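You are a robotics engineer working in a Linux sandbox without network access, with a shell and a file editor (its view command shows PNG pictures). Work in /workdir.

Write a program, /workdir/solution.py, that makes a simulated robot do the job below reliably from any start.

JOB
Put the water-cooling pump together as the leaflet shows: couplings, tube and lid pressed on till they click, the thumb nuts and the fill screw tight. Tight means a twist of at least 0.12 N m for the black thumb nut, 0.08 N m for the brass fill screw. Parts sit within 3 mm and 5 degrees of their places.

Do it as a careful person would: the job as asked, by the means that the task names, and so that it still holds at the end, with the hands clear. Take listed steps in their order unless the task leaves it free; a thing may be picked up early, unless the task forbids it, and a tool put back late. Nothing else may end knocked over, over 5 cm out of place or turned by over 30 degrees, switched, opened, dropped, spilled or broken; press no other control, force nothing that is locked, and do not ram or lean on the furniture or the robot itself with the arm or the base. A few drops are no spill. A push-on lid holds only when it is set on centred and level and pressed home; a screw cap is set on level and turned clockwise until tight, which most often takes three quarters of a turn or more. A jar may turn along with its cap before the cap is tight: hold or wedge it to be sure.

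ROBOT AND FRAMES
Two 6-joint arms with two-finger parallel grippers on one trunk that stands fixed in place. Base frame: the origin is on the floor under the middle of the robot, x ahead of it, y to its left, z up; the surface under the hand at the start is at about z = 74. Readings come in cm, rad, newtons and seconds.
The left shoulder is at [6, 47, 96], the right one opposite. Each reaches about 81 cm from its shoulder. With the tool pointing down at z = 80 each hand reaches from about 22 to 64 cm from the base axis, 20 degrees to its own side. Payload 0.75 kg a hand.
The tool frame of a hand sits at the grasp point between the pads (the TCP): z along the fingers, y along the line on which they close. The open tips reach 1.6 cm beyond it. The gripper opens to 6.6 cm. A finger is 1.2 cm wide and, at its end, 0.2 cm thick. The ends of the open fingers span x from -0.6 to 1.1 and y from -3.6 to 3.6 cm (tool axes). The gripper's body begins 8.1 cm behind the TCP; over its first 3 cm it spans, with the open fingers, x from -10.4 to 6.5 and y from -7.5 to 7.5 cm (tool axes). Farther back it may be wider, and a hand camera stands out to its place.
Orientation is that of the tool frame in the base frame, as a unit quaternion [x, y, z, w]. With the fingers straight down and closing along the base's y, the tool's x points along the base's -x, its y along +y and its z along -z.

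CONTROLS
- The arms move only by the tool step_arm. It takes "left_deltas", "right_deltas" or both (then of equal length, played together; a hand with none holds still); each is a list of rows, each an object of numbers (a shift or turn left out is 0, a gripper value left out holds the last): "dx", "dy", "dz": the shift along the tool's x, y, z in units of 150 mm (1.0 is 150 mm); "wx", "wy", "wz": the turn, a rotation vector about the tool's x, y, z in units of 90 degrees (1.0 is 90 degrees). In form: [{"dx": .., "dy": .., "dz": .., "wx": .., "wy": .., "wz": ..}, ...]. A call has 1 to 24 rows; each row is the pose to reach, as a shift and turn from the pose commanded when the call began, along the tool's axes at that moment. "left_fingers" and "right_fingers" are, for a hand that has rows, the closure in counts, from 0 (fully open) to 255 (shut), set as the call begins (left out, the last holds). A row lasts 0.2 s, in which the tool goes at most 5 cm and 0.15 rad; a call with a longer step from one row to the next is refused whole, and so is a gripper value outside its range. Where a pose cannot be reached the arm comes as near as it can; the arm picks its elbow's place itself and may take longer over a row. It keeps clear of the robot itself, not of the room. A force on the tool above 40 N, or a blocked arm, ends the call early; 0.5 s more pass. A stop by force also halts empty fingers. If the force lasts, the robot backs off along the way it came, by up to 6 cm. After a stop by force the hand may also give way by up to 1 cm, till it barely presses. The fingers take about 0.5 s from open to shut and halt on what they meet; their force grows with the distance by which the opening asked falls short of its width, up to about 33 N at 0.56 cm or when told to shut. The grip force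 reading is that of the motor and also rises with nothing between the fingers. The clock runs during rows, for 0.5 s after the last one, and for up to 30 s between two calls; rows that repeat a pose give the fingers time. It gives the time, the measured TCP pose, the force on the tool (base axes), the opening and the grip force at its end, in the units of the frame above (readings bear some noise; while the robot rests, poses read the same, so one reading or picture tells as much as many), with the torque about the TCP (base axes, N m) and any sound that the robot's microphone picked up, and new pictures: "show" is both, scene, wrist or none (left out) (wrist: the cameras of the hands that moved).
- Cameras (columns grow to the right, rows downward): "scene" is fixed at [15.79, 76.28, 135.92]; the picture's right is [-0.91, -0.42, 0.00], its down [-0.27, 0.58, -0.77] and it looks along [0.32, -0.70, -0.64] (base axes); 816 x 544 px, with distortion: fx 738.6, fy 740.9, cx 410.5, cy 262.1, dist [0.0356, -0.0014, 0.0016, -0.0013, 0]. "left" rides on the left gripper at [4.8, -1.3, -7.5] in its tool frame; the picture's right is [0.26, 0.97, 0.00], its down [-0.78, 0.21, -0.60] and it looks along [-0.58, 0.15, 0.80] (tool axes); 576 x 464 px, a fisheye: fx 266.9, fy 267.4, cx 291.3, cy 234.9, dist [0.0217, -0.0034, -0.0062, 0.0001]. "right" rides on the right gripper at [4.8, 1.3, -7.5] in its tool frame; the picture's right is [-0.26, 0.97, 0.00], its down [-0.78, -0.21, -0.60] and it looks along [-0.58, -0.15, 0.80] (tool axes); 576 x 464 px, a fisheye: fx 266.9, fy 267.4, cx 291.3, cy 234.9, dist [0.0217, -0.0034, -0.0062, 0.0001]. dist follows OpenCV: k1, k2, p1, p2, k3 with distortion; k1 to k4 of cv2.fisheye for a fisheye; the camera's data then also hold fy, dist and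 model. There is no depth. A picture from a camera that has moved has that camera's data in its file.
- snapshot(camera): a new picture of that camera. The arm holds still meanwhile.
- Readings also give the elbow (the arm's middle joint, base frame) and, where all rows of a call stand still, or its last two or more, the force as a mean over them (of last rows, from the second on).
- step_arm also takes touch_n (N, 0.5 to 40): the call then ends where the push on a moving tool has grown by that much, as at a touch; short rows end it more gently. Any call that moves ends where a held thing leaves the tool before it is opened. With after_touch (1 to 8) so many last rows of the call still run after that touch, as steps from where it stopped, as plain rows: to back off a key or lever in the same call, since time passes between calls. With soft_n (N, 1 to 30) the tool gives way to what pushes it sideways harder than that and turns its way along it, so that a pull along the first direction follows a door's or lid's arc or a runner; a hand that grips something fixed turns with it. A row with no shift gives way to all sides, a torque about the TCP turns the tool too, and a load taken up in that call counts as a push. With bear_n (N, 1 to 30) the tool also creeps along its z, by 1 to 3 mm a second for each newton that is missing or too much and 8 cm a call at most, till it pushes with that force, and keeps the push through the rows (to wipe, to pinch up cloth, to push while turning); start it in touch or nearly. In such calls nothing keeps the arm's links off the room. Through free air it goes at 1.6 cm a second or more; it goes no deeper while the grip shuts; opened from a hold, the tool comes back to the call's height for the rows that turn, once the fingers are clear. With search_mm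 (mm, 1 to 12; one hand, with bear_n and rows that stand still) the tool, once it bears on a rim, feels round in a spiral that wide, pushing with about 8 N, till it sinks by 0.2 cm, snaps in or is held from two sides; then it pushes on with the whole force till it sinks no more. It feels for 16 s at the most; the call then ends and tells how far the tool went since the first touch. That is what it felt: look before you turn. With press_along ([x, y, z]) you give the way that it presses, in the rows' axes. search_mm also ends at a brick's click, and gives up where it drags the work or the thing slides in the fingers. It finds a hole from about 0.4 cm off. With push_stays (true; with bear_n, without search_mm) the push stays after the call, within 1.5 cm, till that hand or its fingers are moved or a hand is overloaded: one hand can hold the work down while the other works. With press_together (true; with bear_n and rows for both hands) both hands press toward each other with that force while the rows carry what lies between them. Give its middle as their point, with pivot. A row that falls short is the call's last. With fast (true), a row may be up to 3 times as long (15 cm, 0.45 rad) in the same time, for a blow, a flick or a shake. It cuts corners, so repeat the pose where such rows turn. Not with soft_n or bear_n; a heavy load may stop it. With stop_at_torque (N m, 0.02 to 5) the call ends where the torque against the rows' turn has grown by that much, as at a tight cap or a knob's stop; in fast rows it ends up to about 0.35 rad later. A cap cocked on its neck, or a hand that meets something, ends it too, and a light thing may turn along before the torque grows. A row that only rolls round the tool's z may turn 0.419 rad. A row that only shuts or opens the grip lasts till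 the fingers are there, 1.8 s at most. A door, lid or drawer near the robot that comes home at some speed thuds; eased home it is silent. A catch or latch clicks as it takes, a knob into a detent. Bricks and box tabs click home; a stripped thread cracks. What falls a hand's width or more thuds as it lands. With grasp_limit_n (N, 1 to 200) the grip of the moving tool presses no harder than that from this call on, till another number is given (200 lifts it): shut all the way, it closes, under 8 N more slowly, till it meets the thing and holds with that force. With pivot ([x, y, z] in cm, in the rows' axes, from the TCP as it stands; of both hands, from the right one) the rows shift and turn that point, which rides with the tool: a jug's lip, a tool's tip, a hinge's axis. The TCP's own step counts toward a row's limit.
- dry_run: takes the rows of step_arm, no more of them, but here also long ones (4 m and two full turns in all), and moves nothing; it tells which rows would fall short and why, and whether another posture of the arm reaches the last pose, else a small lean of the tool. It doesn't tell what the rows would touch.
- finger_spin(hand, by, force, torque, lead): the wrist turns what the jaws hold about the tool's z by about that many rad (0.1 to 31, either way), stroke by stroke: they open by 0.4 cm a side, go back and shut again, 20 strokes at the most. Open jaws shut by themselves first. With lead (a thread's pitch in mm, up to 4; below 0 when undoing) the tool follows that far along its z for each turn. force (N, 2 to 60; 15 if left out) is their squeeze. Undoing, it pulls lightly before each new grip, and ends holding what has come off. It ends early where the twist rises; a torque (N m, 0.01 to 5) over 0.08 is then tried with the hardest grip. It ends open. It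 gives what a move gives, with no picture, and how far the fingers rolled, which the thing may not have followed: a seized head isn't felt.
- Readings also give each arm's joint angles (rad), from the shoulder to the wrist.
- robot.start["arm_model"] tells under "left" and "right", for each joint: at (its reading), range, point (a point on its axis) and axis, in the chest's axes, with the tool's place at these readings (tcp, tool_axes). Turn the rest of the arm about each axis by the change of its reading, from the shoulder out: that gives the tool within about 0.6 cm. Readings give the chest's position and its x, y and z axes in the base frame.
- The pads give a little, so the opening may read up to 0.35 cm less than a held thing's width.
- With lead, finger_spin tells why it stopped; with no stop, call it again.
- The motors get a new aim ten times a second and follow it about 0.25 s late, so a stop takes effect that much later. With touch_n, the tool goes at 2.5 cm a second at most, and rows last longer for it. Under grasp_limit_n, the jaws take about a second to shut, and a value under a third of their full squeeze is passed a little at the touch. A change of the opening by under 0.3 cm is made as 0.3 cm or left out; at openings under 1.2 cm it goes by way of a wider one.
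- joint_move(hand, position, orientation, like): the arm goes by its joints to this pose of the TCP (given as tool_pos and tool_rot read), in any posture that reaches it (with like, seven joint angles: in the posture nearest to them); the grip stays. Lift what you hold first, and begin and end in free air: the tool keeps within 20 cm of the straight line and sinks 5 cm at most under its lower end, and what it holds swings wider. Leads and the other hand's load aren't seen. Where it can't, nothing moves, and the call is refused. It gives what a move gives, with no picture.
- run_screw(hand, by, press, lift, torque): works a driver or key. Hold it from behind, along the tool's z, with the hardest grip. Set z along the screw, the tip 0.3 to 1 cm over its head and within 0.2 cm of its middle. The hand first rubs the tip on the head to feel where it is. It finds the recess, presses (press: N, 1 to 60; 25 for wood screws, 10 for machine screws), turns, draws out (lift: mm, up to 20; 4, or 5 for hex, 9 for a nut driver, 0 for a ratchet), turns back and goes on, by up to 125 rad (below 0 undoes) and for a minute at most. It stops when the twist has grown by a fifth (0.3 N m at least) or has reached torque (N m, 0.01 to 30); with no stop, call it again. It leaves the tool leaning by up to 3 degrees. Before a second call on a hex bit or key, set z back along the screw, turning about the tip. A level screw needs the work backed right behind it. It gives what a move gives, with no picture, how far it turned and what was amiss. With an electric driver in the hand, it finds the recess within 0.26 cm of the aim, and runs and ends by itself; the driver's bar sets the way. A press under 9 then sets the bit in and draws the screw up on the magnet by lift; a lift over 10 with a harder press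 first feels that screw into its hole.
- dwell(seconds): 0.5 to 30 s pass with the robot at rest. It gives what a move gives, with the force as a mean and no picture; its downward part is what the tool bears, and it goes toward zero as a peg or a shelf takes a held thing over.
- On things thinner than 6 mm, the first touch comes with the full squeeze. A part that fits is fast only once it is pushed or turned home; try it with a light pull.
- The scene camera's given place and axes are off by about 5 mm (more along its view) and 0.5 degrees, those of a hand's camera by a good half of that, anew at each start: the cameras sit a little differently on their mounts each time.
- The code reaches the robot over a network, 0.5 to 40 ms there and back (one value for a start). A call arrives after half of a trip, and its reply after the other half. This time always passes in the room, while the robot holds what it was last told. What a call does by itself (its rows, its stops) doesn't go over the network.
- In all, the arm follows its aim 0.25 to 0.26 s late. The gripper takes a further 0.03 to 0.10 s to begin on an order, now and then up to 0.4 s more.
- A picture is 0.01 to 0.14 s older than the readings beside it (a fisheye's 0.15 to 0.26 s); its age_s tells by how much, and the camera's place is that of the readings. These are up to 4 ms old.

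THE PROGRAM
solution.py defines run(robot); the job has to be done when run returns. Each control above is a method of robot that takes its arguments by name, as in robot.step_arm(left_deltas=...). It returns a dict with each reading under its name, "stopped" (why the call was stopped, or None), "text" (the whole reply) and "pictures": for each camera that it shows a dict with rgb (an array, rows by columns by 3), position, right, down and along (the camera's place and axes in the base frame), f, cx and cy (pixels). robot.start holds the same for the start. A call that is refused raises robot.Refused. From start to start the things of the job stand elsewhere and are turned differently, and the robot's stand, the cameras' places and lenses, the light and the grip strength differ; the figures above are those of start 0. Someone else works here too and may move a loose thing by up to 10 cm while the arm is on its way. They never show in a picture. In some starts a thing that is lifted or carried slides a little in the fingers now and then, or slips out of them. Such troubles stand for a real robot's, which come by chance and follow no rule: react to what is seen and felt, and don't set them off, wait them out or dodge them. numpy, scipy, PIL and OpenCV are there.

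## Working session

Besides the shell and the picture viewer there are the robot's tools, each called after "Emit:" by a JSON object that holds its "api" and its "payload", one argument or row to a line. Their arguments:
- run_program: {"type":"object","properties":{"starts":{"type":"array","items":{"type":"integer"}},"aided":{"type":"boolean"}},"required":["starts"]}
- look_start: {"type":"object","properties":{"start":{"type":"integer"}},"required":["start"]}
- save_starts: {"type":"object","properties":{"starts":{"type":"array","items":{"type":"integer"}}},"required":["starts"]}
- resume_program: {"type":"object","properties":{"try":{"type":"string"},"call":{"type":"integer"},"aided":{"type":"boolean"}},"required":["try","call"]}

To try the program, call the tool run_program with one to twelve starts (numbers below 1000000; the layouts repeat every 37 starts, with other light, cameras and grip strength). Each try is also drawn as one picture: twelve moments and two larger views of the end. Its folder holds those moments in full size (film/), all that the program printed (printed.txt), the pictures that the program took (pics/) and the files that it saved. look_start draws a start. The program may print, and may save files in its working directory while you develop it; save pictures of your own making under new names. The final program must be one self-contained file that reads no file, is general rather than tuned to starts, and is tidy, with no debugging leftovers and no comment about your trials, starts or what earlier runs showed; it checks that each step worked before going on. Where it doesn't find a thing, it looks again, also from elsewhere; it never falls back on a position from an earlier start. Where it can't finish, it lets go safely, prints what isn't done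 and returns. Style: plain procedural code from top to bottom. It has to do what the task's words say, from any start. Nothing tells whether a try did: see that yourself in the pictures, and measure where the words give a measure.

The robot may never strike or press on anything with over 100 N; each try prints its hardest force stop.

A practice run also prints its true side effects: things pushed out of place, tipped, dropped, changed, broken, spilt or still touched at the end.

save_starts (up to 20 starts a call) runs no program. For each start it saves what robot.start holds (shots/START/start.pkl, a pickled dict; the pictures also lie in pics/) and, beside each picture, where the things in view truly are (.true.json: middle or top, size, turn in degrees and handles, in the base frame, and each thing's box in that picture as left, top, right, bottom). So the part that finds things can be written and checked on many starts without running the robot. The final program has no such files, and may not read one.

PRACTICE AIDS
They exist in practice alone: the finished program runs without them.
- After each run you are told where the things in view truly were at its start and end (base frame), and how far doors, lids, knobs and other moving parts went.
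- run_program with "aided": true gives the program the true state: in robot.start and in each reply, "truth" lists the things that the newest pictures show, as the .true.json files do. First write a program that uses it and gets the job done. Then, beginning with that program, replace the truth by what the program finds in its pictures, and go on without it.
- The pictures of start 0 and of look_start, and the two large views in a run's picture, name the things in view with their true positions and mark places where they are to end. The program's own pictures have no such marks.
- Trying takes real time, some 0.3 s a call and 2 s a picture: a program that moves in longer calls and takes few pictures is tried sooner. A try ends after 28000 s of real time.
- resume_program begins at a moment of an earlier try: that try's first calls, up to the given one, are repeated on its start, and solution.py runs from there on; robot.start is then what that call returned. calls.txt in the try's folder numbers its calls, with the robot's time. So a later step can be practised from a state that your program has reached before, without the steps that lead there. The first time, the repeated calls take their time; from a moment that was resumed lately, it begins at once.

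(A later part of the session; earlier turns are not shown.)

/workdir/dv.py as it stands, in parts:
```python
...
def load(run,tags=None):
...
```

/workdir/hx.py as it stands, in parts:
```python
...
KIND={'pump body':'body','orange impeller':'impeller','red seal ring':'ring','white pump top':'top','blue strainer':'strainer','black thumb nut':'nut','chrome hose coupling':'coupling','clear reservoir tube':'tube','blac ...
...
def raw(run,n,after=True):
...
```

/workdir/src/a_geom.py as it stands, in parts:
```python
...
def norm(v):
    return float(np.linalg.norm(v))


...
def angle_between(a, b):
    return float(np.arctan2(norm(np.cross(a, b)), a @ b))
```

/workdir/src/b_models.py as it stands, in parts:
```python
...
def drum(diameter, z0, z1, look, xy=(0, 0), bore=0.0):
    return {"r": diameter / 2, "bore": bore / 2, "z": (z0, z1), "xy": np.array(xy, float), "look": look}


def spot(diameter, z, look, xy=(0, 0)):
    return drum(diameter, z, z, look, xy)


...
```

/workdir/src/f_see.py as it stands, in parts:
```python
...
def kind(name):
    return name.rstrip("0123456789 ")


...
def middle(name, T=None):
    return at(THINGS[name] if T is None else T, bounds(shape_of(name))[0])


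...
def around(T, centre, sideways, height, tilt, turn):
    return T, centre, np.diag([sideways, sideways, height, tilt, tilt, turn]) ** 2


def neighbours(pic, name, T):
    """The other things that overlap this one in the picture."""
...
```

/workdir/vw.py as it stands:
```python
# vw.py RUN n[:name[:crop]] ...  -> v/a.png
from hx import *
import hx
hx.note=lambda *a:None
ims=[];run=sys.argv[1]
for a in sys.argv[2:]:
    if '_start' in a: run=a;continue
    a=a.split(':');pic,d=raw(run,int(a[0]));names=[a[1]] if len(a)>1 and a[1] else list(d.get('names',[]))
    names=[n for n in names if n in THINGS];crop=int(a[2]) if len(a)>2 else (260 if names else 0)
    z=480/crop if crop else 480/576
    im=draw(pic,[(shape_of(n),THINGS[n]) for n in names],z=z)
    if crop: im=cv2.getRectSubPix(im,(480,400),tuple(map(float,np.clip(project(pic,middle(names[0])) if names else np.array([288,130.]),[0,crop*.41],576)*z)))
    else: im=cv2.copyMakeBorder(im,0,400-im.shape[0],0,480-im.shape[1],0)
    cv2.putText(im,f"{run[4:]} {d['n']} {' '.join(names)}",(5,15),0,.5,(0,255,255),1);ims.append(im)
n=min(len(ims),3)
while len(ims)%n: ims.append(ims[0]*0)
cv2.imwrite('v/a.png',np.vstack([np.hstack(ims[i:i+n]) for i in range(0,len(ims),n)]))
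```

```bash
cd /workdir && grep -n "=====\|END\|PRINT\|  > \|relay\|bring" runs/038_start27/log.txt | cut -c1-200; echo; grep -n "=====\|END\|PRINT\|  > \|relay\|bring" runs/038_start2/log.txt | cut -c1-200
```

```text
46:  44 ===== impeller t 89.0 cpu 31.4
48:  46 relay impeller left [31.78  5.52 76.7 ] 0 0 [39. 28. 74.]
52:  58   > ['stopped in row 4 (left hand): the held thing left the tool; the commanded pose is now the measured one']
53:  58 PRINT impeller: stopped in row 4 (left hand): the held thing left the tool; the commanded pose is now the measured one
54:  60 ===== impeller t 148.3 cpu 33.8
60:  77 relay lid right [ 27.78 -12.46  76.6 ] 0 0 [ 49. -40.  74.]
70: 100 relay nut 1 right [32.2  -1.58 76.05] 0 0 [ 45. -26.  74.]
83: 146 bring impeller left [32.12  5.6  77.35]
97: 174 ===== ring t 336.1 cpu 40.68
98: 175 bring ring left [32.1  20.97 77.01]
123: 211 ===== top t 384.6 cpu 42.77
124: 212 bring top left [43.75 18.47 76.1 ]
132: 227 PRINT top: the pump is not where it was
133: 229 ===== top t 409.9 cpu 43.86
138: 249 PRINT top: the pump is not where it was
139: 251 ===== top t 467.2 cpu 45.56
144: 273 PRINT top: the pump is not where it was
145: 275 ===== top t 527.3 cpu 47.43
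150: 296 PRINT top: the pump is not where it was
151: 298 ===== top t 586.1 cpu 49.2
156: 318 PRINT top: the pump is not where it was
157: 320 ===== top t 643.6 cpu 51.08
162: 342 PRINT top: the pump is not where it was
163: 344 ===== top t 703.5 cpu 52.88
164: 347   > ['heard: thud', 'stopped in row 13 (left hand): the held thing left the tool; the commanded pose is now the measured one']
165: 347 PRINT top: stopped in row 13 (left hand): the held thing left the tool; the commanded pose is now the measured one
166: 349 ===== top t 715.2 cpu 52.95
173: 376 relay top left [34.45 24.9  76.73] -34 0 [43.67 27.1  81.  ]
182: 403 relay top left [45.08 27.87 81.49] -34 0 [45. 26. 74.]
191: 427 bring top left [45.66 25.97 76.17]
199: 442 PRINT top: the pump is not where it was
224: 444 END t 892.8 cpu 59.47

40:  44 ===== impeller t 90.2 cpu 31.16
42:  46 relay screw left [37.66 -5.99 76.65] 20 0 [49. 40. 74.]
52:  75 relay tube left [23.63 11.49 76.68] -20 0 [43.36 39.15 76.43]
66: 118 bring impeller left [22.93 27.48 77.35]
87: 155 ===== ring t 286.7 cpu 38.37
88: 156 bring ring left [31.64 27.04 77.01]
101: 179 ===== top t 322.5 cpu 39.51
102: 180 bring top left [49.45 24.14 76.1 ]
110: 195 PRINT top: the pump is not where it was
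111: 197 ===== top t 355.2 cpu 40.62
138: 287 PRINT top: can't find: body
139: 289 ===== top t 608.6 cpu 67.29
154: 383 PRINT top: can't find: body
155: 385 ===== top t 863.4 cpu 85.25
170: 479 PRINT top: can't find: body
171: 481 ===== top t 1119.9 cpu 105.21
186: 576 PRINT top: can't find: body
187: 578 ===== top t 1376.2 cpu 123.59
208: 672 PRINT top: can't find: body
209: 674 ===== top t 1633.0 cpu 143.38
224: 768 PRINT top: can't find: body
225: 770 ===== top t 1883.9 cpu 158.0
240: 864 PRINT top: can't find: body
265: 866 END t 2135.8 cpu 173.58
```

```bash
cd /workdir && awk '/===== coupling 2/,/END/' runs/040_start7/log.txt | grep -v "rival\|flipped\| pump " | cut -c1-200; cat t4.py; python3 t4.py 040_start7
```

```text
 880 ===== coupling 2 t 1635.2 cpu 36.44
 881 relay coupling 2 right [ 46.11 -10.83  75.59] -38 0 [47.  8. 74.]
 886 check coupling 2 0.62 123 [-0.05  0.04 -0.08 -0.01 -0.    0.01]
 890 took coupling 2 1.66 1.75
 892 grip coupling 2 0.75 [ 0.08 -0.04  0.04  0.    0.01 -0.01] 1.66
 895 grip coupling 2 0.6 [ 0.06  0.01  0.06 -0.    0.01  0.  ] 1.66
 897 down coupling 2 [ 0.21  0.04  0.15 -0.   -0.   -0.  ]
 906 check coupling 2 0.69 139 [ 0.03 -0.15  0.07 -0.   -0.    0.  ]
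 907 bring coupling 2 left [47.49  7.65 78.07]
 913 check coupling 2 0.74 83 [ 0.1   0.09 -0.   -0.    0.   -0.  ]
 919 took coupling 2 0.96 1.05
 921 grip coupling 2 0.77 [-0.05  0.01  0.01  0.   -0.01 -0.  ] 0.96
 926 grip coupling 2 0.79 [-0.05  0.02  0.02  0.   -0.01 -0.  ] 0.96
 930 grip coupling 2 0.81 [-0.07  0.02  0.04  0.   -0.01 -0.  ] 0.96
 930 lined coupling 2 [0.04 0.15 1.19] TRUE [0.1  0.02 1.18] tilt 1 yaw 78 ERR [-0.14 -0.03 -0.01] left
 934 grip coupling 2 0.83 [-0.07  0.02  0.03  0.   -0.01 -0.  ] 0.96
 934 lined coupling 2 [-0.02  0.03  1.14] TRUE [ 0.01 -0.    1.08] tilt 0 yaw 79 ERR [-0.04  0.01 -0.06] left
 936 sunk coupling 2 [ 0.01 -0.02  0.59] TRUE [ 0.02 -0.1   0.58] tilt 1 yaw 79 ERR [-0.07 -0.04 -0.02] left
 939   > ['heard: snap']
 939 pressed 12 [-5.3  3.7 15.7] True
 947 left coupling 2 [-0.13  0.16 -0.22] 0.77 0.81 [0.04 0.01 1.  ] TRUE [ 0.02 -0.1  -0.02] tilt 1 yaw 79 ERR [-0.3  -0.03  0.2 ] left
 947 ===== strainer t 1747.6 cpu 38.44
 948 bring strainer left [37.15 -2.69 79.45]
 951 check strainer 0.92 93 [ 0.32 -0.24  0.01 -0.   -0.   -0.  ]
 958 took strainer 1.38 1.5
 960 grip strainer 0.89 [ 0.24 -0.04 -0.05  0.02 -0.01  0.  ] 1.38
 965 grip strainer 0.9 [ 0.24 -0.03 -0.04  0.01 -0.01  0.  ] 1.38
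 969 grip strainer 0.82 [ 0.23 -0.01 -0.04  0.01 -0.01  0.  ] 1.38
 969 lined strainer [0.08 0.1  1.33] TRUE [-0.02 -0.02  1.2 ] tilt 0 yaw 9 ERR [-0.08  0.13 -0.13] left
 973 grip strainer 0.86 [ 0.24 -0.02 -0.04  0.01 -0.01  0.  ] 1.38
 973 lined strainer [0.16 0.   1.43] TRUE [ 0.09 -0.1   1.3 ] tilt 0 yaw 9 ERR [-0.05  0.11 -0.13] left
 976 grip strainer 0.79 [ 0.23 -0.01 -0.06  0.01 -0.01  0.  ] 1.38
 976 lined strainer [0.04 0.02 1.45] TRUE [-0.02 -0.02  1.3 ] tilt 0 yaw 9 ERR [-0.05  0.05 -0.15] left
 978 sunk strainer [ 0.01 -0.07  0.1 ] TRUE [-0.01 -0.12  0.  ] tilt 0 yaw 9 ERR [-0.01  0.05 -0.1 ] left
 985 left strainer [-0.16 -0.07  0.02] 0.9 0.89 [-0.    0.04  1.  ] TRUE [-0.01 -0.12  0.  ] tilt 0 yaw 9 ERR [ 0.16  0.02 -0.02] left
 985 ===== tube t 1800.4 cpu 39.62
 986 relay tube right [ 25.19 -10.24  76.68] -20 0 [ 44.54 -29.34  76.43]
 991 check tube 0.92 256 [-0.05  0.07  0.12 -0.    0.    0.01]
 995 took tube 4.55 4.55
 997 grip tube 0.94 [ 0.07  0.   -0.06  0.   -0.   -0.  ] 4.55
1001 grip tube 0.83 [ 0.06 -0.01 -0.12  0.    0.01 -0.01] 4.55
1003 down tube [ 0.03  0.08  0.1   0.01  0.   -0.  ]
1010 check tube 0.93 251 [ 0.03  0.04  0.05  0.    0.01 -0.  ]
1011 relay tube right [ 50.87 -30.16  76.56] -34 0 [25. -6. 74.]
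1013 check tube 0.88 243 [ 0.04  0.02 -0.05 -0.   -0.01 -0.  ]
1017 took tube 4.6 4.55
1019 grip tube 0.92 [-0.02  0.04  0.08  0.   -0.    0.  ] 4.6
1023 grip tube 0.67 [-0.02  0.05  0.06 -0.    0.01  0.01] 4.6
1025 down tube [ 0.07 -0.22  0.15 -0.01 -0.01  0.  ]
1033 check tube 0.65 266 [-0.08 -0.02 -0.14  0.   -0.    0.  ]
1034 bring tube left [25.29 -6.3  77.36]
1040 check tube 0.53 257 [ 0.46 -0.3  -0.01  0.   -0.    0.  ]
1047 took tube 4.5 4.55
1049 grip tube 0.53 [-0.02  0.01 -0.14 -0.01 -0.02 -0.  ] 4.5
1053 grip tube 0.47 [-0.06  0.01 -0.03 -0.   -0.02 -0.  ] 4.5
1056 grip tube 0.5 [-0.05  0.01 -0.06 -0.   -0.01 -0.  ] 4.5
1056 lined tube [0.   0.1  6.42] TRUE [-0.02 -0.02  6.37] tilt 1 yaw -134 ERR [-0.02  0.11 -0.05] left
1060 grip tube 0.56 [-0.03  0.   -0.1  -0.   -0.01  0.  ] 4.5
1060 lined tube [-0.04 -0.04  1.22] TRUE [-0.01 -0.12  1.27] tilt 1 yaw -134 ERR [0.04 0.07 0.05] left
1062 sunk tube [0.1  0.05 0.04] TRUE [-0.02 -0.02  0.07] tilt 0 yaw -134 ERR [-0.12  0.08  0.03] left
1067   > ['heard: snap']
1067 pressed 18 [-0.1  1.  19.2] True
1075 left tube [-0.11 -0.08 -0.23] 0.52 0.48 [-0.01  0.01  1.  ] TRUE [-0.01 -0.12 -0.03] tilt 0 yaw -134 ERR [0.1  0.03 0.2 ] left
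1075 ===== lid t 1946.7 cpu 42.64
1076 relay lid right [ 28.08 -28.09  76.6 ] 0 0 [25. -4. 74.]
1081 check lid 0.92 154 [ 0.01  0.1   0.03  0.   -0.    0.  ]
1084 took lid 4.63 4.85
1086 grip lid 0.95 [ 0.01  0.01 -0.03 -0.   -0.   -0.  ] 4.63
1089 grip lid 0.93 [ 0.02  0.01 -0.04 -0.   -0.   -0.  ] 4.63
1091 down lid [ 0.15  0.15  0.3   0.   -0.    0.  ]
1098 check lid 0.86 153 [ 0.06  0.07  0.14  0.   -0.    0.16]
1099 bring lid left [25.56 -3.88 76.74]
1104 check lid 0.88 153 [ 0.29 -0.59 -0.01 -0.   -0.    0.1 ]
1110 took lid 4.73 4.85
1112 grip lid 0.89 [-0.06  0.02  0.09  0.   -0.01  0.  ] 4.73
1116 grip lid 0.95 [-0.06  0.02  0.09  0.   -0.    0.  ] 4.73
1120 grip lid 0.94 [-0.06  0.02  0.09 -0.   -0.    0.  ] 4.73
1120 lined lid [-0.1  -0.04  1.17] TRUE [-0.11 -0.13  1.  ] tilt 0 yaw -129 ERR [ 0.02  0.09 -0.17] left
1124 grip lid 0.94 [-0.06  0.02  0.09  0.   -0.    0.  ] 4.73
1124 lined lid [-0.08  0.06  1.22] TRUE [-0.12 -0.03  1.1 ] tilt 0 yaw -129 ERR [-0.02  0.11 -0.12] left
1127 grip lid 0.93 [-0.06  0.02  0.09  0.   -0.01  0.  ] 4.73
1127 lined lid [-0.   -0.01  1.15] TRUE [-0.01 -0.12  1.  ] tilt 0 yaw -129 ERR [ 0.03  0.1  -0.15] left
1129 sunk lid [0.07 0.01 0.37] TRUE [ 0.09 -0.1   0.2 ] tilt 0 yaw -129 ERR [ 0.06  0.1  -0.17] left
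1134   > ['heard: snap']
1134 pressed 18 [ 0.1  0.5 22.6] True
1141 left lid [ 0.06 -0.01  0.08] 0.92 0.92 [-0.01 -0.01  1.  ] TRUE [-0.01 -0.12  0.  ] tilt 0 yaw -129 ERR [-0.03  0.12 -0.08] left
1141 ===== screw t 2046.9 cpu 44.43
1142 relay screw right [ 44.26 -17.11  76.6 ] 0 0 [25. -4. 74.]
1147 check screw 0.93 61 [-0.05  0.03  0.06  0.    0.   -0.02]
1153 took screw 2.05 2.1
1155 grip screw 1.0 [-0.03  0.02 -0.04  0.   -0.02  0.  ] 2.05
1159 grip screw 0.97 [-0.02  0.03 -0.04 -0.   -0.02  0.  ] 2.05
1161 down screw [ 0.1   0.06  0.33  0.   -0.01 -0.  ]
1168 check screw 0.92 59 [ 0.1   0.02  0.03 -0.    0.   -0.11]
1169 bring screw left [25.4  -3.98 76.63]
1174 check screw 0.93 64 [ 0.34 -0.44  0.04  0.    0.    0.  ]
1180 took screw 2.05 2.1
1182 grip screw 0.89 [ 0.01 -0.01 -0.01  0.   -0.02  0.  ] 2.05
1187 grip screw 0.95 [ 0.02 -0.   -0.02  0.   -0.02  0.  ] 2.05
1191 grip screw 0.96 [ 0.01 -0.01 -0.02  0.   -0.02  0.  ] 2.05
1191 lined screw [-0.05 -0.15  1.11] TRUE [-0.01 -0.12  1.04] tilt 1 yaw 24 ERR [ 0.05 -0.01 -0.07] left
1195 grip screw 0.94 [ 0.   -0.01 -0.01  0.   -0.02  0.  ] 2.05
1195 lined screw [ 0.06 -0.09  1.16] TRUE [ 0.09 -0.1   1.04] tilt 2 yaw 24 ERR [ 0.02  0.02 -0.12] left
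1199 grip screw 0.95 [-0.02  0.    0.02  0.   -0.03  0.  ] 2.05
1199 lined screw [0.1  0.15 1.  ] TRUE [0.15 0.12 0.94] tilt 1 yaw 24 ERR [ 0.03  0.06 -0.06] left
1203 grip screw 0.94 [ 0.   -0.01 -0.    0.   -0.02  0.  ] 2.05
1203 lined screw [-0.01  0.04  1.1 ] TRUE [0.07 0.   1.04] tilt 1 yaw 24 ERR [ 0.05  0.07 -0.06] left
1205 sunk screw [-0.08 -0.06  0.8 ] TRUE [-0.01 -0.12  0.74] tilt 0 yaw 23 ERR [ 0.04  0.08 -0.06] left
1207 pulled screw [-0.23  0.53  0.7 ] [-0.21  0.06 -0.01] [ 0.6 -0.7 -5.1] 
1217 stroke screw [-0.  0.  0.] 1.8 5.63 False 2.03 TRUE [-0.02 -0.11  0.54] tilt 0 yaw 89 ERR [-0.11  0.03  0.54] left
1224 stroke screw [-0.  0.  0.] 2.7 5.62 False 2.05 TRUE [-0.02 -0.08  0.34] tilt 0 yaw -235 ERR [-0.08  0.02  0.34] left
1232 stroke screw [ 0.34 -0.3  -0.02] 3.59 5.62 False 2.03 TRUE [0.05 0.01 0.24] tilt 0 yaw -195 ERR [ 0.15 -0.4   0.26] left
1239 stroke screw [ 0.34 -0.3  -0.02] 4.07 2.99 False 2.0 TRUE [ 0.08 -0.12  0.24] tilt 0 yaw -6 ERR [0.12 0.3  0.26] left
1248 stroke screw [ 0.34 -0.3  -0.02] 4.54 3.0 False 2.03 TRUE [ 0.15 -0.03  0.14] tilt 1 yaw -180 ERR [0.01 0.33 0.16] left
1258 stroke screw [ 0.57 -0.75 -0.01] 4.83 1.81 True 2.05 TRUE [ 0.03 -0.08  0.04] tilt 0 yaw 80 ERR [-0.79  0.34  0.04] left
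1266 stroke screw [ 0.57 -0.75 -0.01] 4.84 0.08 True 2.03 TRUE [ 0.03 -0.08  0.04] tilt 0 yaw 78 ERR [-0.2  -0.83  0.04] left
1273 left screw [-0.01 -0.08  0.34] 0.81 0.88 [-0.   -0.04  1.  ] TRUE [ 0.03 -0.08  0.04] tilt 0 yaw 78 ERR [ 0.04  0.03 -0.3 ] left
1276 END t 2282.5 cpu 47.12
from hx import *
import re
P=__builtins__.print
for run in sys.argv[1:]:
    run=run.split('/')[-1];raw(run,100);L,M=pickle.load(open(f'runs/{run}/logs.pkl','rb'));txt=open(f'runs/{run}/log.txt').read()
    for m in re.finditer(r'(\d+) pressed (\d+)',txt):
        n=int(m[1]);k=(int(m[2])-6)//3+1;ms=[x for x in M if n-k-4<=x[0]<=n+1];T0=forward(ms[0][1],ms[0][2]+ARM[ms[0][1]]['zero']);R=spin(radial(ms[0][1],T0[:3,3])).T
        P(run,ms[0][5],ms[0][1],'stretch',round(stretch(ms[0][1],T0[:3,3])),'tool x',R@T0[:3,0])
        for x in ms[1:]:
            T=forward(x[1],x[2]+ARM[x[1]]['zero']);g=gap(T0,T);P('  ',x[0],R@g[:3],R@g[3:]/DEG,R@x[3])
040_start7 coupling 1 left stretch 44 tool x [-0.79  0.61 -0.  ]
   867 [ 0.05 -0.02 -0.54] [ 0.18 -0.32 -0.13] [-6.8  -0.13  3.7 ]
   869 [ 0.04 -0.05 -0.68] [ 0.07 -0.34 -0.12] [-2.91 -0.8  15.  ]
   870 [ 0.04 -0.02 -0.75] [ 0.06 -0.23 -0.04] [-5.51 -0.3  15.7 ]
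   871 [ 0.06 -0.02 -0.79] [ 0.08 -0.34 -0.04] [ 4.42 -0.21 20.3 ]
   872 [-0.06  0.03 -1.28] [0.28 0.04 0.22] [ 3.18  0.19 14.1 ]
   873 [-0.09  0.06 -1.31] [0.26 0.15 0.06] [-1.58 -0.62 -3.4 ]
040_start7 coupling 2 left stretch 46 tool x [0.26 0.97 0.01]
   933 [0.01 0.06 0.03] [-0. -0. -0.] [-0.66  0.61 -1.7 ]
   935 [ 0.02  0.11 -0.51] [ 0.06 -0.16  0.03] [-2.56  0.31  4.5 ]
   937 [-0.    0.1  -0.73] [ 0.02 -0.    0.03] [-4.19  0.31 15.8 ]
   938 [-0.02  0.12 -0.77] [-0.04  0.15 -0.08] [-5.98 -0.75 17.8 ]
   939 [-0.01  0.08 -1.16] [-0.02  0.41  0.04] [-6.31 -1.4  15.7 ]
   940 [-0.02  0.08 -1.13] [-0.03  0.41 -0.07] [-12.36   1.02  -1.8 ]
040_start7 tube left stretch 48 tool x [ 0.61 -0.79  0.01]
   1059 [-0.07 -0.24 -0.  ] [-0.12  0.34 -0.26] [ 3.19  1.32 -0.9 ]
   1061 [-0.21 -0.2  -1.18] [-0.1   0.69 -0.13] [-4.24  0.9  -1.5 ]
   1063 [-0.23 -0.19 -1.23] [ 0.02  0.69 -0.21] [-7.43 -0.42 10.  ]
   1064 [-0.24 -0.17 -1.23] [ 0.02  0.69 -0.21] [-6.67 -0.26 12.1 ]
   1065 [-0.24 -0.17 -1.24] [ 0.13  0.81 -0.21] [-5.87  1.41 15.3 ]
   1066 [-0.25 -0.18 -1.25] [ 0.13  0.81 -0.21] [-2.54  0.97 17.6 ]
   1067 [-0.19 -0.16 -1.36] [ 0.14  0.69 -0.2 ] [-0.85  0.54 19.2 ]
   1068 [-0.2  -0.15 -1.33] [ 0.14  0.69 -0.2 ] [-4.73  0.77 -3.  ]
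040_start7 lid left stretch 48 tool x [ 0.44 -0.9  -0.  ]
   1126 [ 0.1   0.06 -0.08] [-0.02 -0.23  0.1 ] [ 0.53 -0.79 -1.5 ]
   1128 [ 0.03  0.1  -0.86] [ 0.11 -0.24  0.05] [-4.74  0.25 -0.2 ]
   1130 [ 0.09  0.1  -0.99] [-0.   -0.23  0.06] [-3.2  -0.05 10.7 ]
   1131 [ 0.11  0.1  -1.01] [ 0.1  -0.35  0.06] [-5.47  0.44 15.2 ]
   1132 [ 0.11  0.09 -1.01] [-0.   -0.23  0.06] [-0.82  0.25 17.7 ]
   1133 [ 0.12  0.08 -1.03] [-0.01 -0.35  0.06] [ 2.18 -0.29 21.2 ]
   1134 [ 0.08  0.07 -1.13] [-0.   -0.23  0.06] [-0.33  0.38 22.6 ]
   1135 [ 0.08  0.07 -1.1 ] [ 0.01 -0.12  0.06] [-15.47   0.59  -3.2 ]
```

```bash
cd /workdir && cat > t5.py <<'E'
from hx import *
P=__builtins__.print
run=sys.argv[1];raw(run,100);L,M=pickle.load(open(f'runs/{run}/logs.pkl','rb'))
name=sys.argv[2];a,b=int(sys.argv[3]),int(sys.argv[4])
for d in L:
    if a<=d['n']<=b and d['truth']:
        T=d.get('after',d['things']).get(name)
        C=[t for t in d['truth'] if KIND.get(t['name'])==kind(name)]
        if T is None or not C: continue
        t=min(C,key=lambda t:norm(np.array(t['centre'])-middle(name,T)))
        P(d['n'],d['held'],'est',middle(name,T),'tilt %.0f'%(angle_between(T[:3,2],Z)/DEG),'true',t['centre'],t['tilt'],t['yaw'],t['foot_top_z'],'toolpitch %.1f'%(angle_between(d['tool'][:3,2],-Z)/DEG),d['w'])
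E
python3 t5.py 040_start7 "coupling 1" 737 880; python3 t5.py 040_start7 "coupling 2" 880 947; python3 vw.py 040_start7 766::120 773::160 777::160 886::120 892::160 895::160
```

```text
740 None est [49.68  9.39 74.87] tilt 91 true [49.8, 9.0, 74.9] 90 176.0 [74.0, 75.8] toolpitch 0.3 6.55
748 coupling 1 est [49.74  9.27 77.49] tilt 92 true [49.9, 8.9, 77.6] 90 86.0 [76.6, 78.5] toolpitch 0.4 1.66
751 coupling 1 est [44.86 25.84 77.11] tilt 90 true [45.2, 25.6, 77.2] 89 -31.0 [76.2, 78.1] toolpitch 1.6 1.66
760 None est [45.27 26.04 74.88] tilt 89 true [45.6, 25.7, 74.9] 90 32.0 [73.8, 76.0] toolpitch 1.1 6.58
766 None est [45.29 26.1  74.87] tilt 90 true [45.6, 25.7, 74.9] 90 32.0 [73.8, 76.0] toolpitch 33.8 6.58
773 coupling 1 est [45.1  25.94 77.93] tilt 98 true [45.5, 25.6, 78.0] 91 37.0 [76.9, 79.1] toolpitch 34.4 1.64
777 coupling 1 est [44.98 25.93 77.58] tilt 1 true [45.3, 25.8, 77.5] 7 105.0 [75.6, 79.4] toolpitch 62.9 1.64
783 coupling 1 est [44.96 26.07 76.95] tilt 90 true [45.3, 25.8, 77.1] 84 -142.0 [75.8, 78.3] toolpitch 27.0 1.64
792 None est [45.32 25.78 74.87] tilt 89 true [45.7, 25.5, 74.9] 90 -120.0 [73.8, 76.0] toolpitch 27.0 6.6
796 None est [45.34 25.82 74.88] tilt 90 true [45.7, 25.5, 74.9] 90 -120.0 [73.8, 76.0] toolpitch 33.8 6.6
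802 coupling 1 est [45.13 26.08 77.58] tilt 91 true [45.5, 25.8, 77.6] 91 -114.0 [76.5, 78.8] toolpitch 34.7 1.64
805 coupling 1 est [45.16 25.68 77.99] tilt 8 true [45.4, 25.6, 77.9] 0 105.0 [76.1, 79.7] toolpitch 56.5 1.64
810 coupling 1 est [44.96 26.07 76.89] tilt 90 true [45.3, 25.7, 77.0] 82 -148.0 [75.7, 78.3] toolpitch 25.3 1.64
819 None est [45.34 25.89 74.88] tilt 90 true [45.7, 25.6, 74.9] 90 -119.0 [73.8, 76.0] toolpitch 25.5 6.6
823 None est [45.32 25.89 74.87] tilt 89 true [45.7, 25.6, 74.9] 90 -119.0 [73.8, 76.0] toolpitch 34.2 6.6
830 coupling 1 est [45.23 25.97 77.66] tilt 89 true [45.6, 25.7, 77.7] 90 -119.0 [76.6, 78.8] toolpitch 33.9 1.64
833 coupling 1 est [44.98 25.69 78.13] tilt 0 true [45.3, 25.5, 78.1] 0 106.0 [76.3, 79.8] toolpitch 55.5 1.64
842 None est [45.07 26.   75.79] tilt 0 true [45.4, 25.6, 75.7] 0 106.0 [74.0, 77.5] toolpitch 55.3 6.6
847 None est [45.01 25.92 75.8 ] tilt 0 true [45.4, 25.6, 75.7] 0 106.0 [74.0, 77.5] toolpitch 0.5 6.6
855 coupling 1 est [45.1  25.86 78.57] tilt 0 true [45.5, 25.6, 78.5] 1 106.0 [76.8, 80.3] toolpitch 0.3 0.96
860 coupling 1 est [34.49 13.63 83.6 ] tilt 0 true [34.7, 13.6, 83.6] 1 49.0 [81.9, 85.4] toolpitch 0.2 0.96
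864 coupling 1 est [34.47 13.69 82.21] tilt 0 true [34.7, 13.7, 82.2] 1 49.0 [80.5, 84.0] toolpitch 0.3 0.96
866 coupling 1 est [34.55 13.7  82.26] tilt 0 true [34.8, 13.7, 82.3] 1 49.0 [80.5, 84.0] toolpitch 0.2 0.96
880 None est [34.58 13.64 80.71] tilt 3 true [34.8, 13.7, 81.2] 4 48.0 [79.4, 83.0] toolpitch 0.8 6.58
880 None est [ 45.98 -10.06  74.89] tilt 90 true [46.4, -10.1, 74.9] 90 -79.0 [74.0, 75.8] toolpitch 0.8 6.58
886 None est [ 45.94 -10.02  74.83] tilt 89 true [46.4, -10.1, 74.9] 90 -79.0 [74.0, 75.8] toolpitch 38.0 6.58
892 coupling 2 est [45.91 -9.89 77.62] tilt 90 true [46.3, -10.0, 77.7] 90 -160.0 [76.8, 78.7] toolpitch 38.3 1.66
895 coupling 2 est [47.09  7.96 77.64] tilt 1 true [47.4, 7.6, 77.5] 1 -95.0 [75.8, 79.3] toolpitch 51.3 1.66
906 None est [47.24  7.89 75.82] tilt 0 true [47.5, 7.7, 75.7] 0 -95.0 [74.0, 77.5] toolpitch 51.5 6.58
913 None est [47.34  7.98 75.82] tilt 0 true [47.5, 7.7, 75.7] 0 -95.0 [74.0, 77.5] toolpitch 0.2 6.58
921 coupling 2 est [47.32  8.05 78.74] tilt 0 true [47.5, 7.8, 78.7] 1 -94.0 [76.9, 80.4] toolpitch 0.4 0.96
926 coupling 2 est [37.63 13.19 84.01] tilt 1 true [37.9, 13.1, 84.0] 1 158.0 [82.2, 85.7] toolpitch 1.2 0.96
930 coupling 2 est [37.34 13.29 82.33] tilt 1 true [37.7, 13.2, 82.3] 1 158.0 [80.6, 84.1] toolpitch 0.3 0.96
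934 coupling 2 est [37.49 13.16 82.29] tilt 0 true [37.7, 13.1, 82.3] 0 159.0 [80.5, 84.0] toolpitch 0.9 0.96
947 None est [37.36 13.15 80.92] tilt 3 true [37.8, 13.1, 81.1] 1 159.0 [79.4, 82.9] toolpitch 0.7 6.58
```

View /workdir/v/a.png

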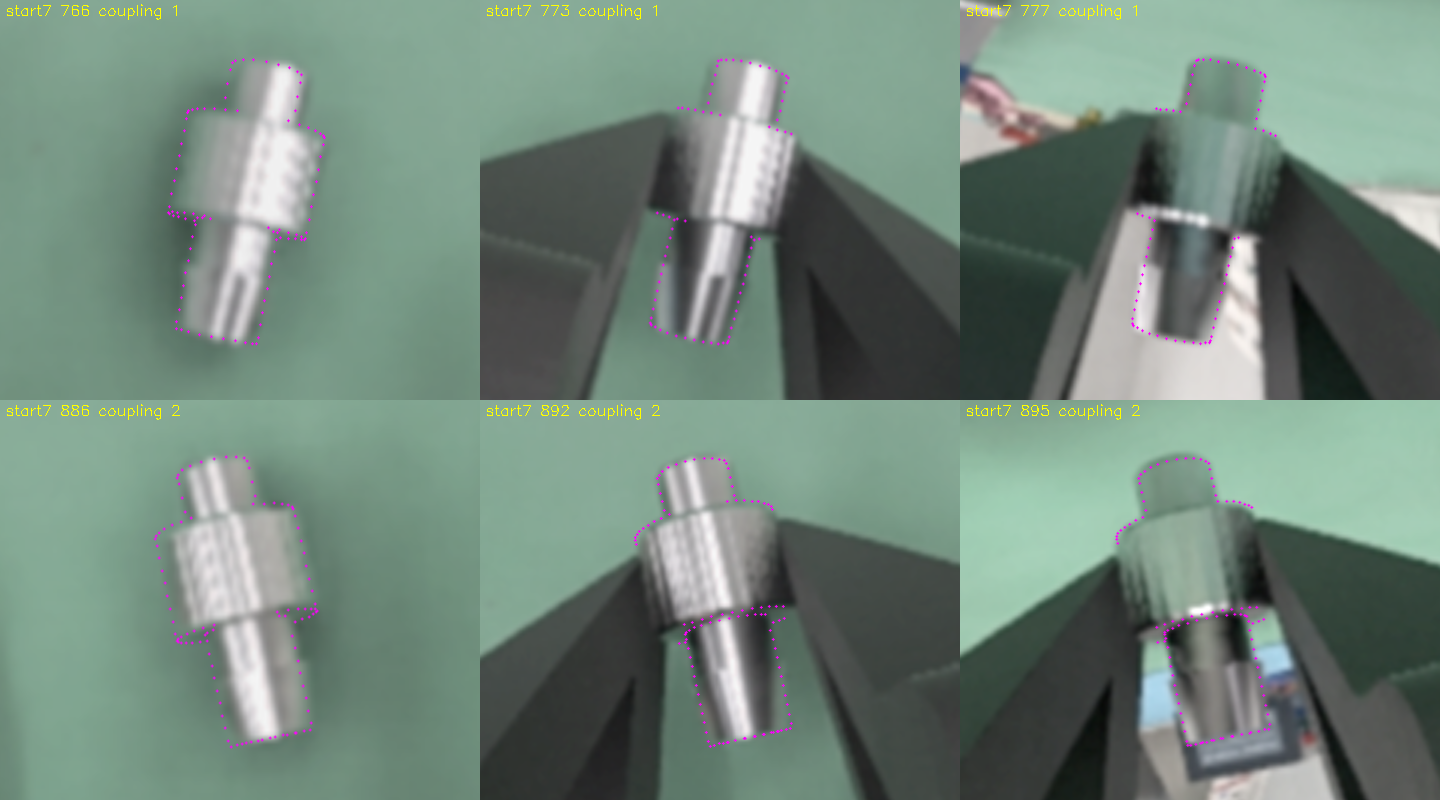

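```bash
cd /workdir && cat > t6.py <<'E'
from hx import *
import hx
P=__builtins__.print
run='040_start7';raw(run,100);L,M=pickle.load(open(f'runs/{run}/logs.pkl','rb'))
items=[]
for d in L:
    if 737<=d['n']<=940 and d.get('names') and kind(d['names'][0])=='coupling' and d['n'] not in (773,777,783,805,810,880):
        pic,d=raw(run,d['n']);nm=d['names'][0];items.append((pic,THINGS[nm].copy(),neighbours(pic,nm,THINGS[nm]),d['held'],d['n']))
P(len(items))
def shape(p): return [drum(p[0],p[8],p[1],'chrome'),drum(p[2],p[1],p[3],'chrome'),drum(p[4],p[3],p[5],'chrome'),drum(p[6],p[5],p[7],'chrome'),drum(p[9],p[7],p[10],'chrome'),spot(0.73,p[10]+.001,'hole')]
def score(sh):
    return np.array([fit(pic,sh,T,around(T,T[:3,3]+1.7*T[:3,2],.15,.06,.01,.03),near,(3,2))[1] for pic,T,near,h,n in items])
s=score(SHAPES['coupling']);P(s.mean(),s)
p=np.array([.92,.75,1.79,2.07,.96,2.7,1.12,3.1,0,1.0,3.5]);best=score(shape(p)).mean();P(best)
for step in (.06,.06,.03,.03):
    for i in range(len(p)):
        for sg in (1,-1):
            q=p.copy();q[i]+=sg*step;v=score(shape(q)).mean()
            if v>best+.001: p,best=q,v;break
    P(step,best,p,flush=True)
P(score(shape(p)),[n for *_,n in items])
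E
time python3 t6.py; python3 vw.py 040_start7 847::100 855::160 864::160 880::120 947::120 842::100
```

```text
27
0.6869297928265533 [0.59 0.74 0.69 0.64 0.47 0.63 0.52 0.66 0.62 0.56 0.69 0.61 0.73 0.77 0.76 0.78 0.78 0.78 0.59 0.74 0.64 0.67 0.74 0.73 0.8  0.79 0.81]
0.6310442309299782
0.06 0.741800621274545 [0.98 0.81 1.73 2.07 1.02 2.64 1.06 3.1  0.   1.   3.5 ]
0.06 0.7590249405585608 [0.92 0.81 1.67 2.07 1.02 2.64 1.   3.1  0.   1.   3.5 ]
0.03 0.7648092147233017 [0.92 0.81 1.7  2.07 1.02 2.64 1.   3.1  0.   1.   3.5 ]
0.03 0.7648092147233017 [0.92 0.81 1.7  2.07 1.02 2.64 1.   3.1  0.   1.   3.5 ]
[0.76 0.8  0.73 0.71 0.62 0.76 0.63 0.85 0.79 0.65 0.84 0.72 0.66 0.67 0.84 0.86 0.86 0.81 0.73 0.77 0.73 0.6  0.77 0.86 0.86 0.89 0.88] [740, 748, 751, 760, 766, 792, 796, 802, 819, 823, 830, 833, 842, 847, 855, 860, 864, 866, 886, 892, 895, 906, 913, 921, 926, 930, 934]
real	0m16.723s
user	0m16.806s
sys	0m0.100s
```

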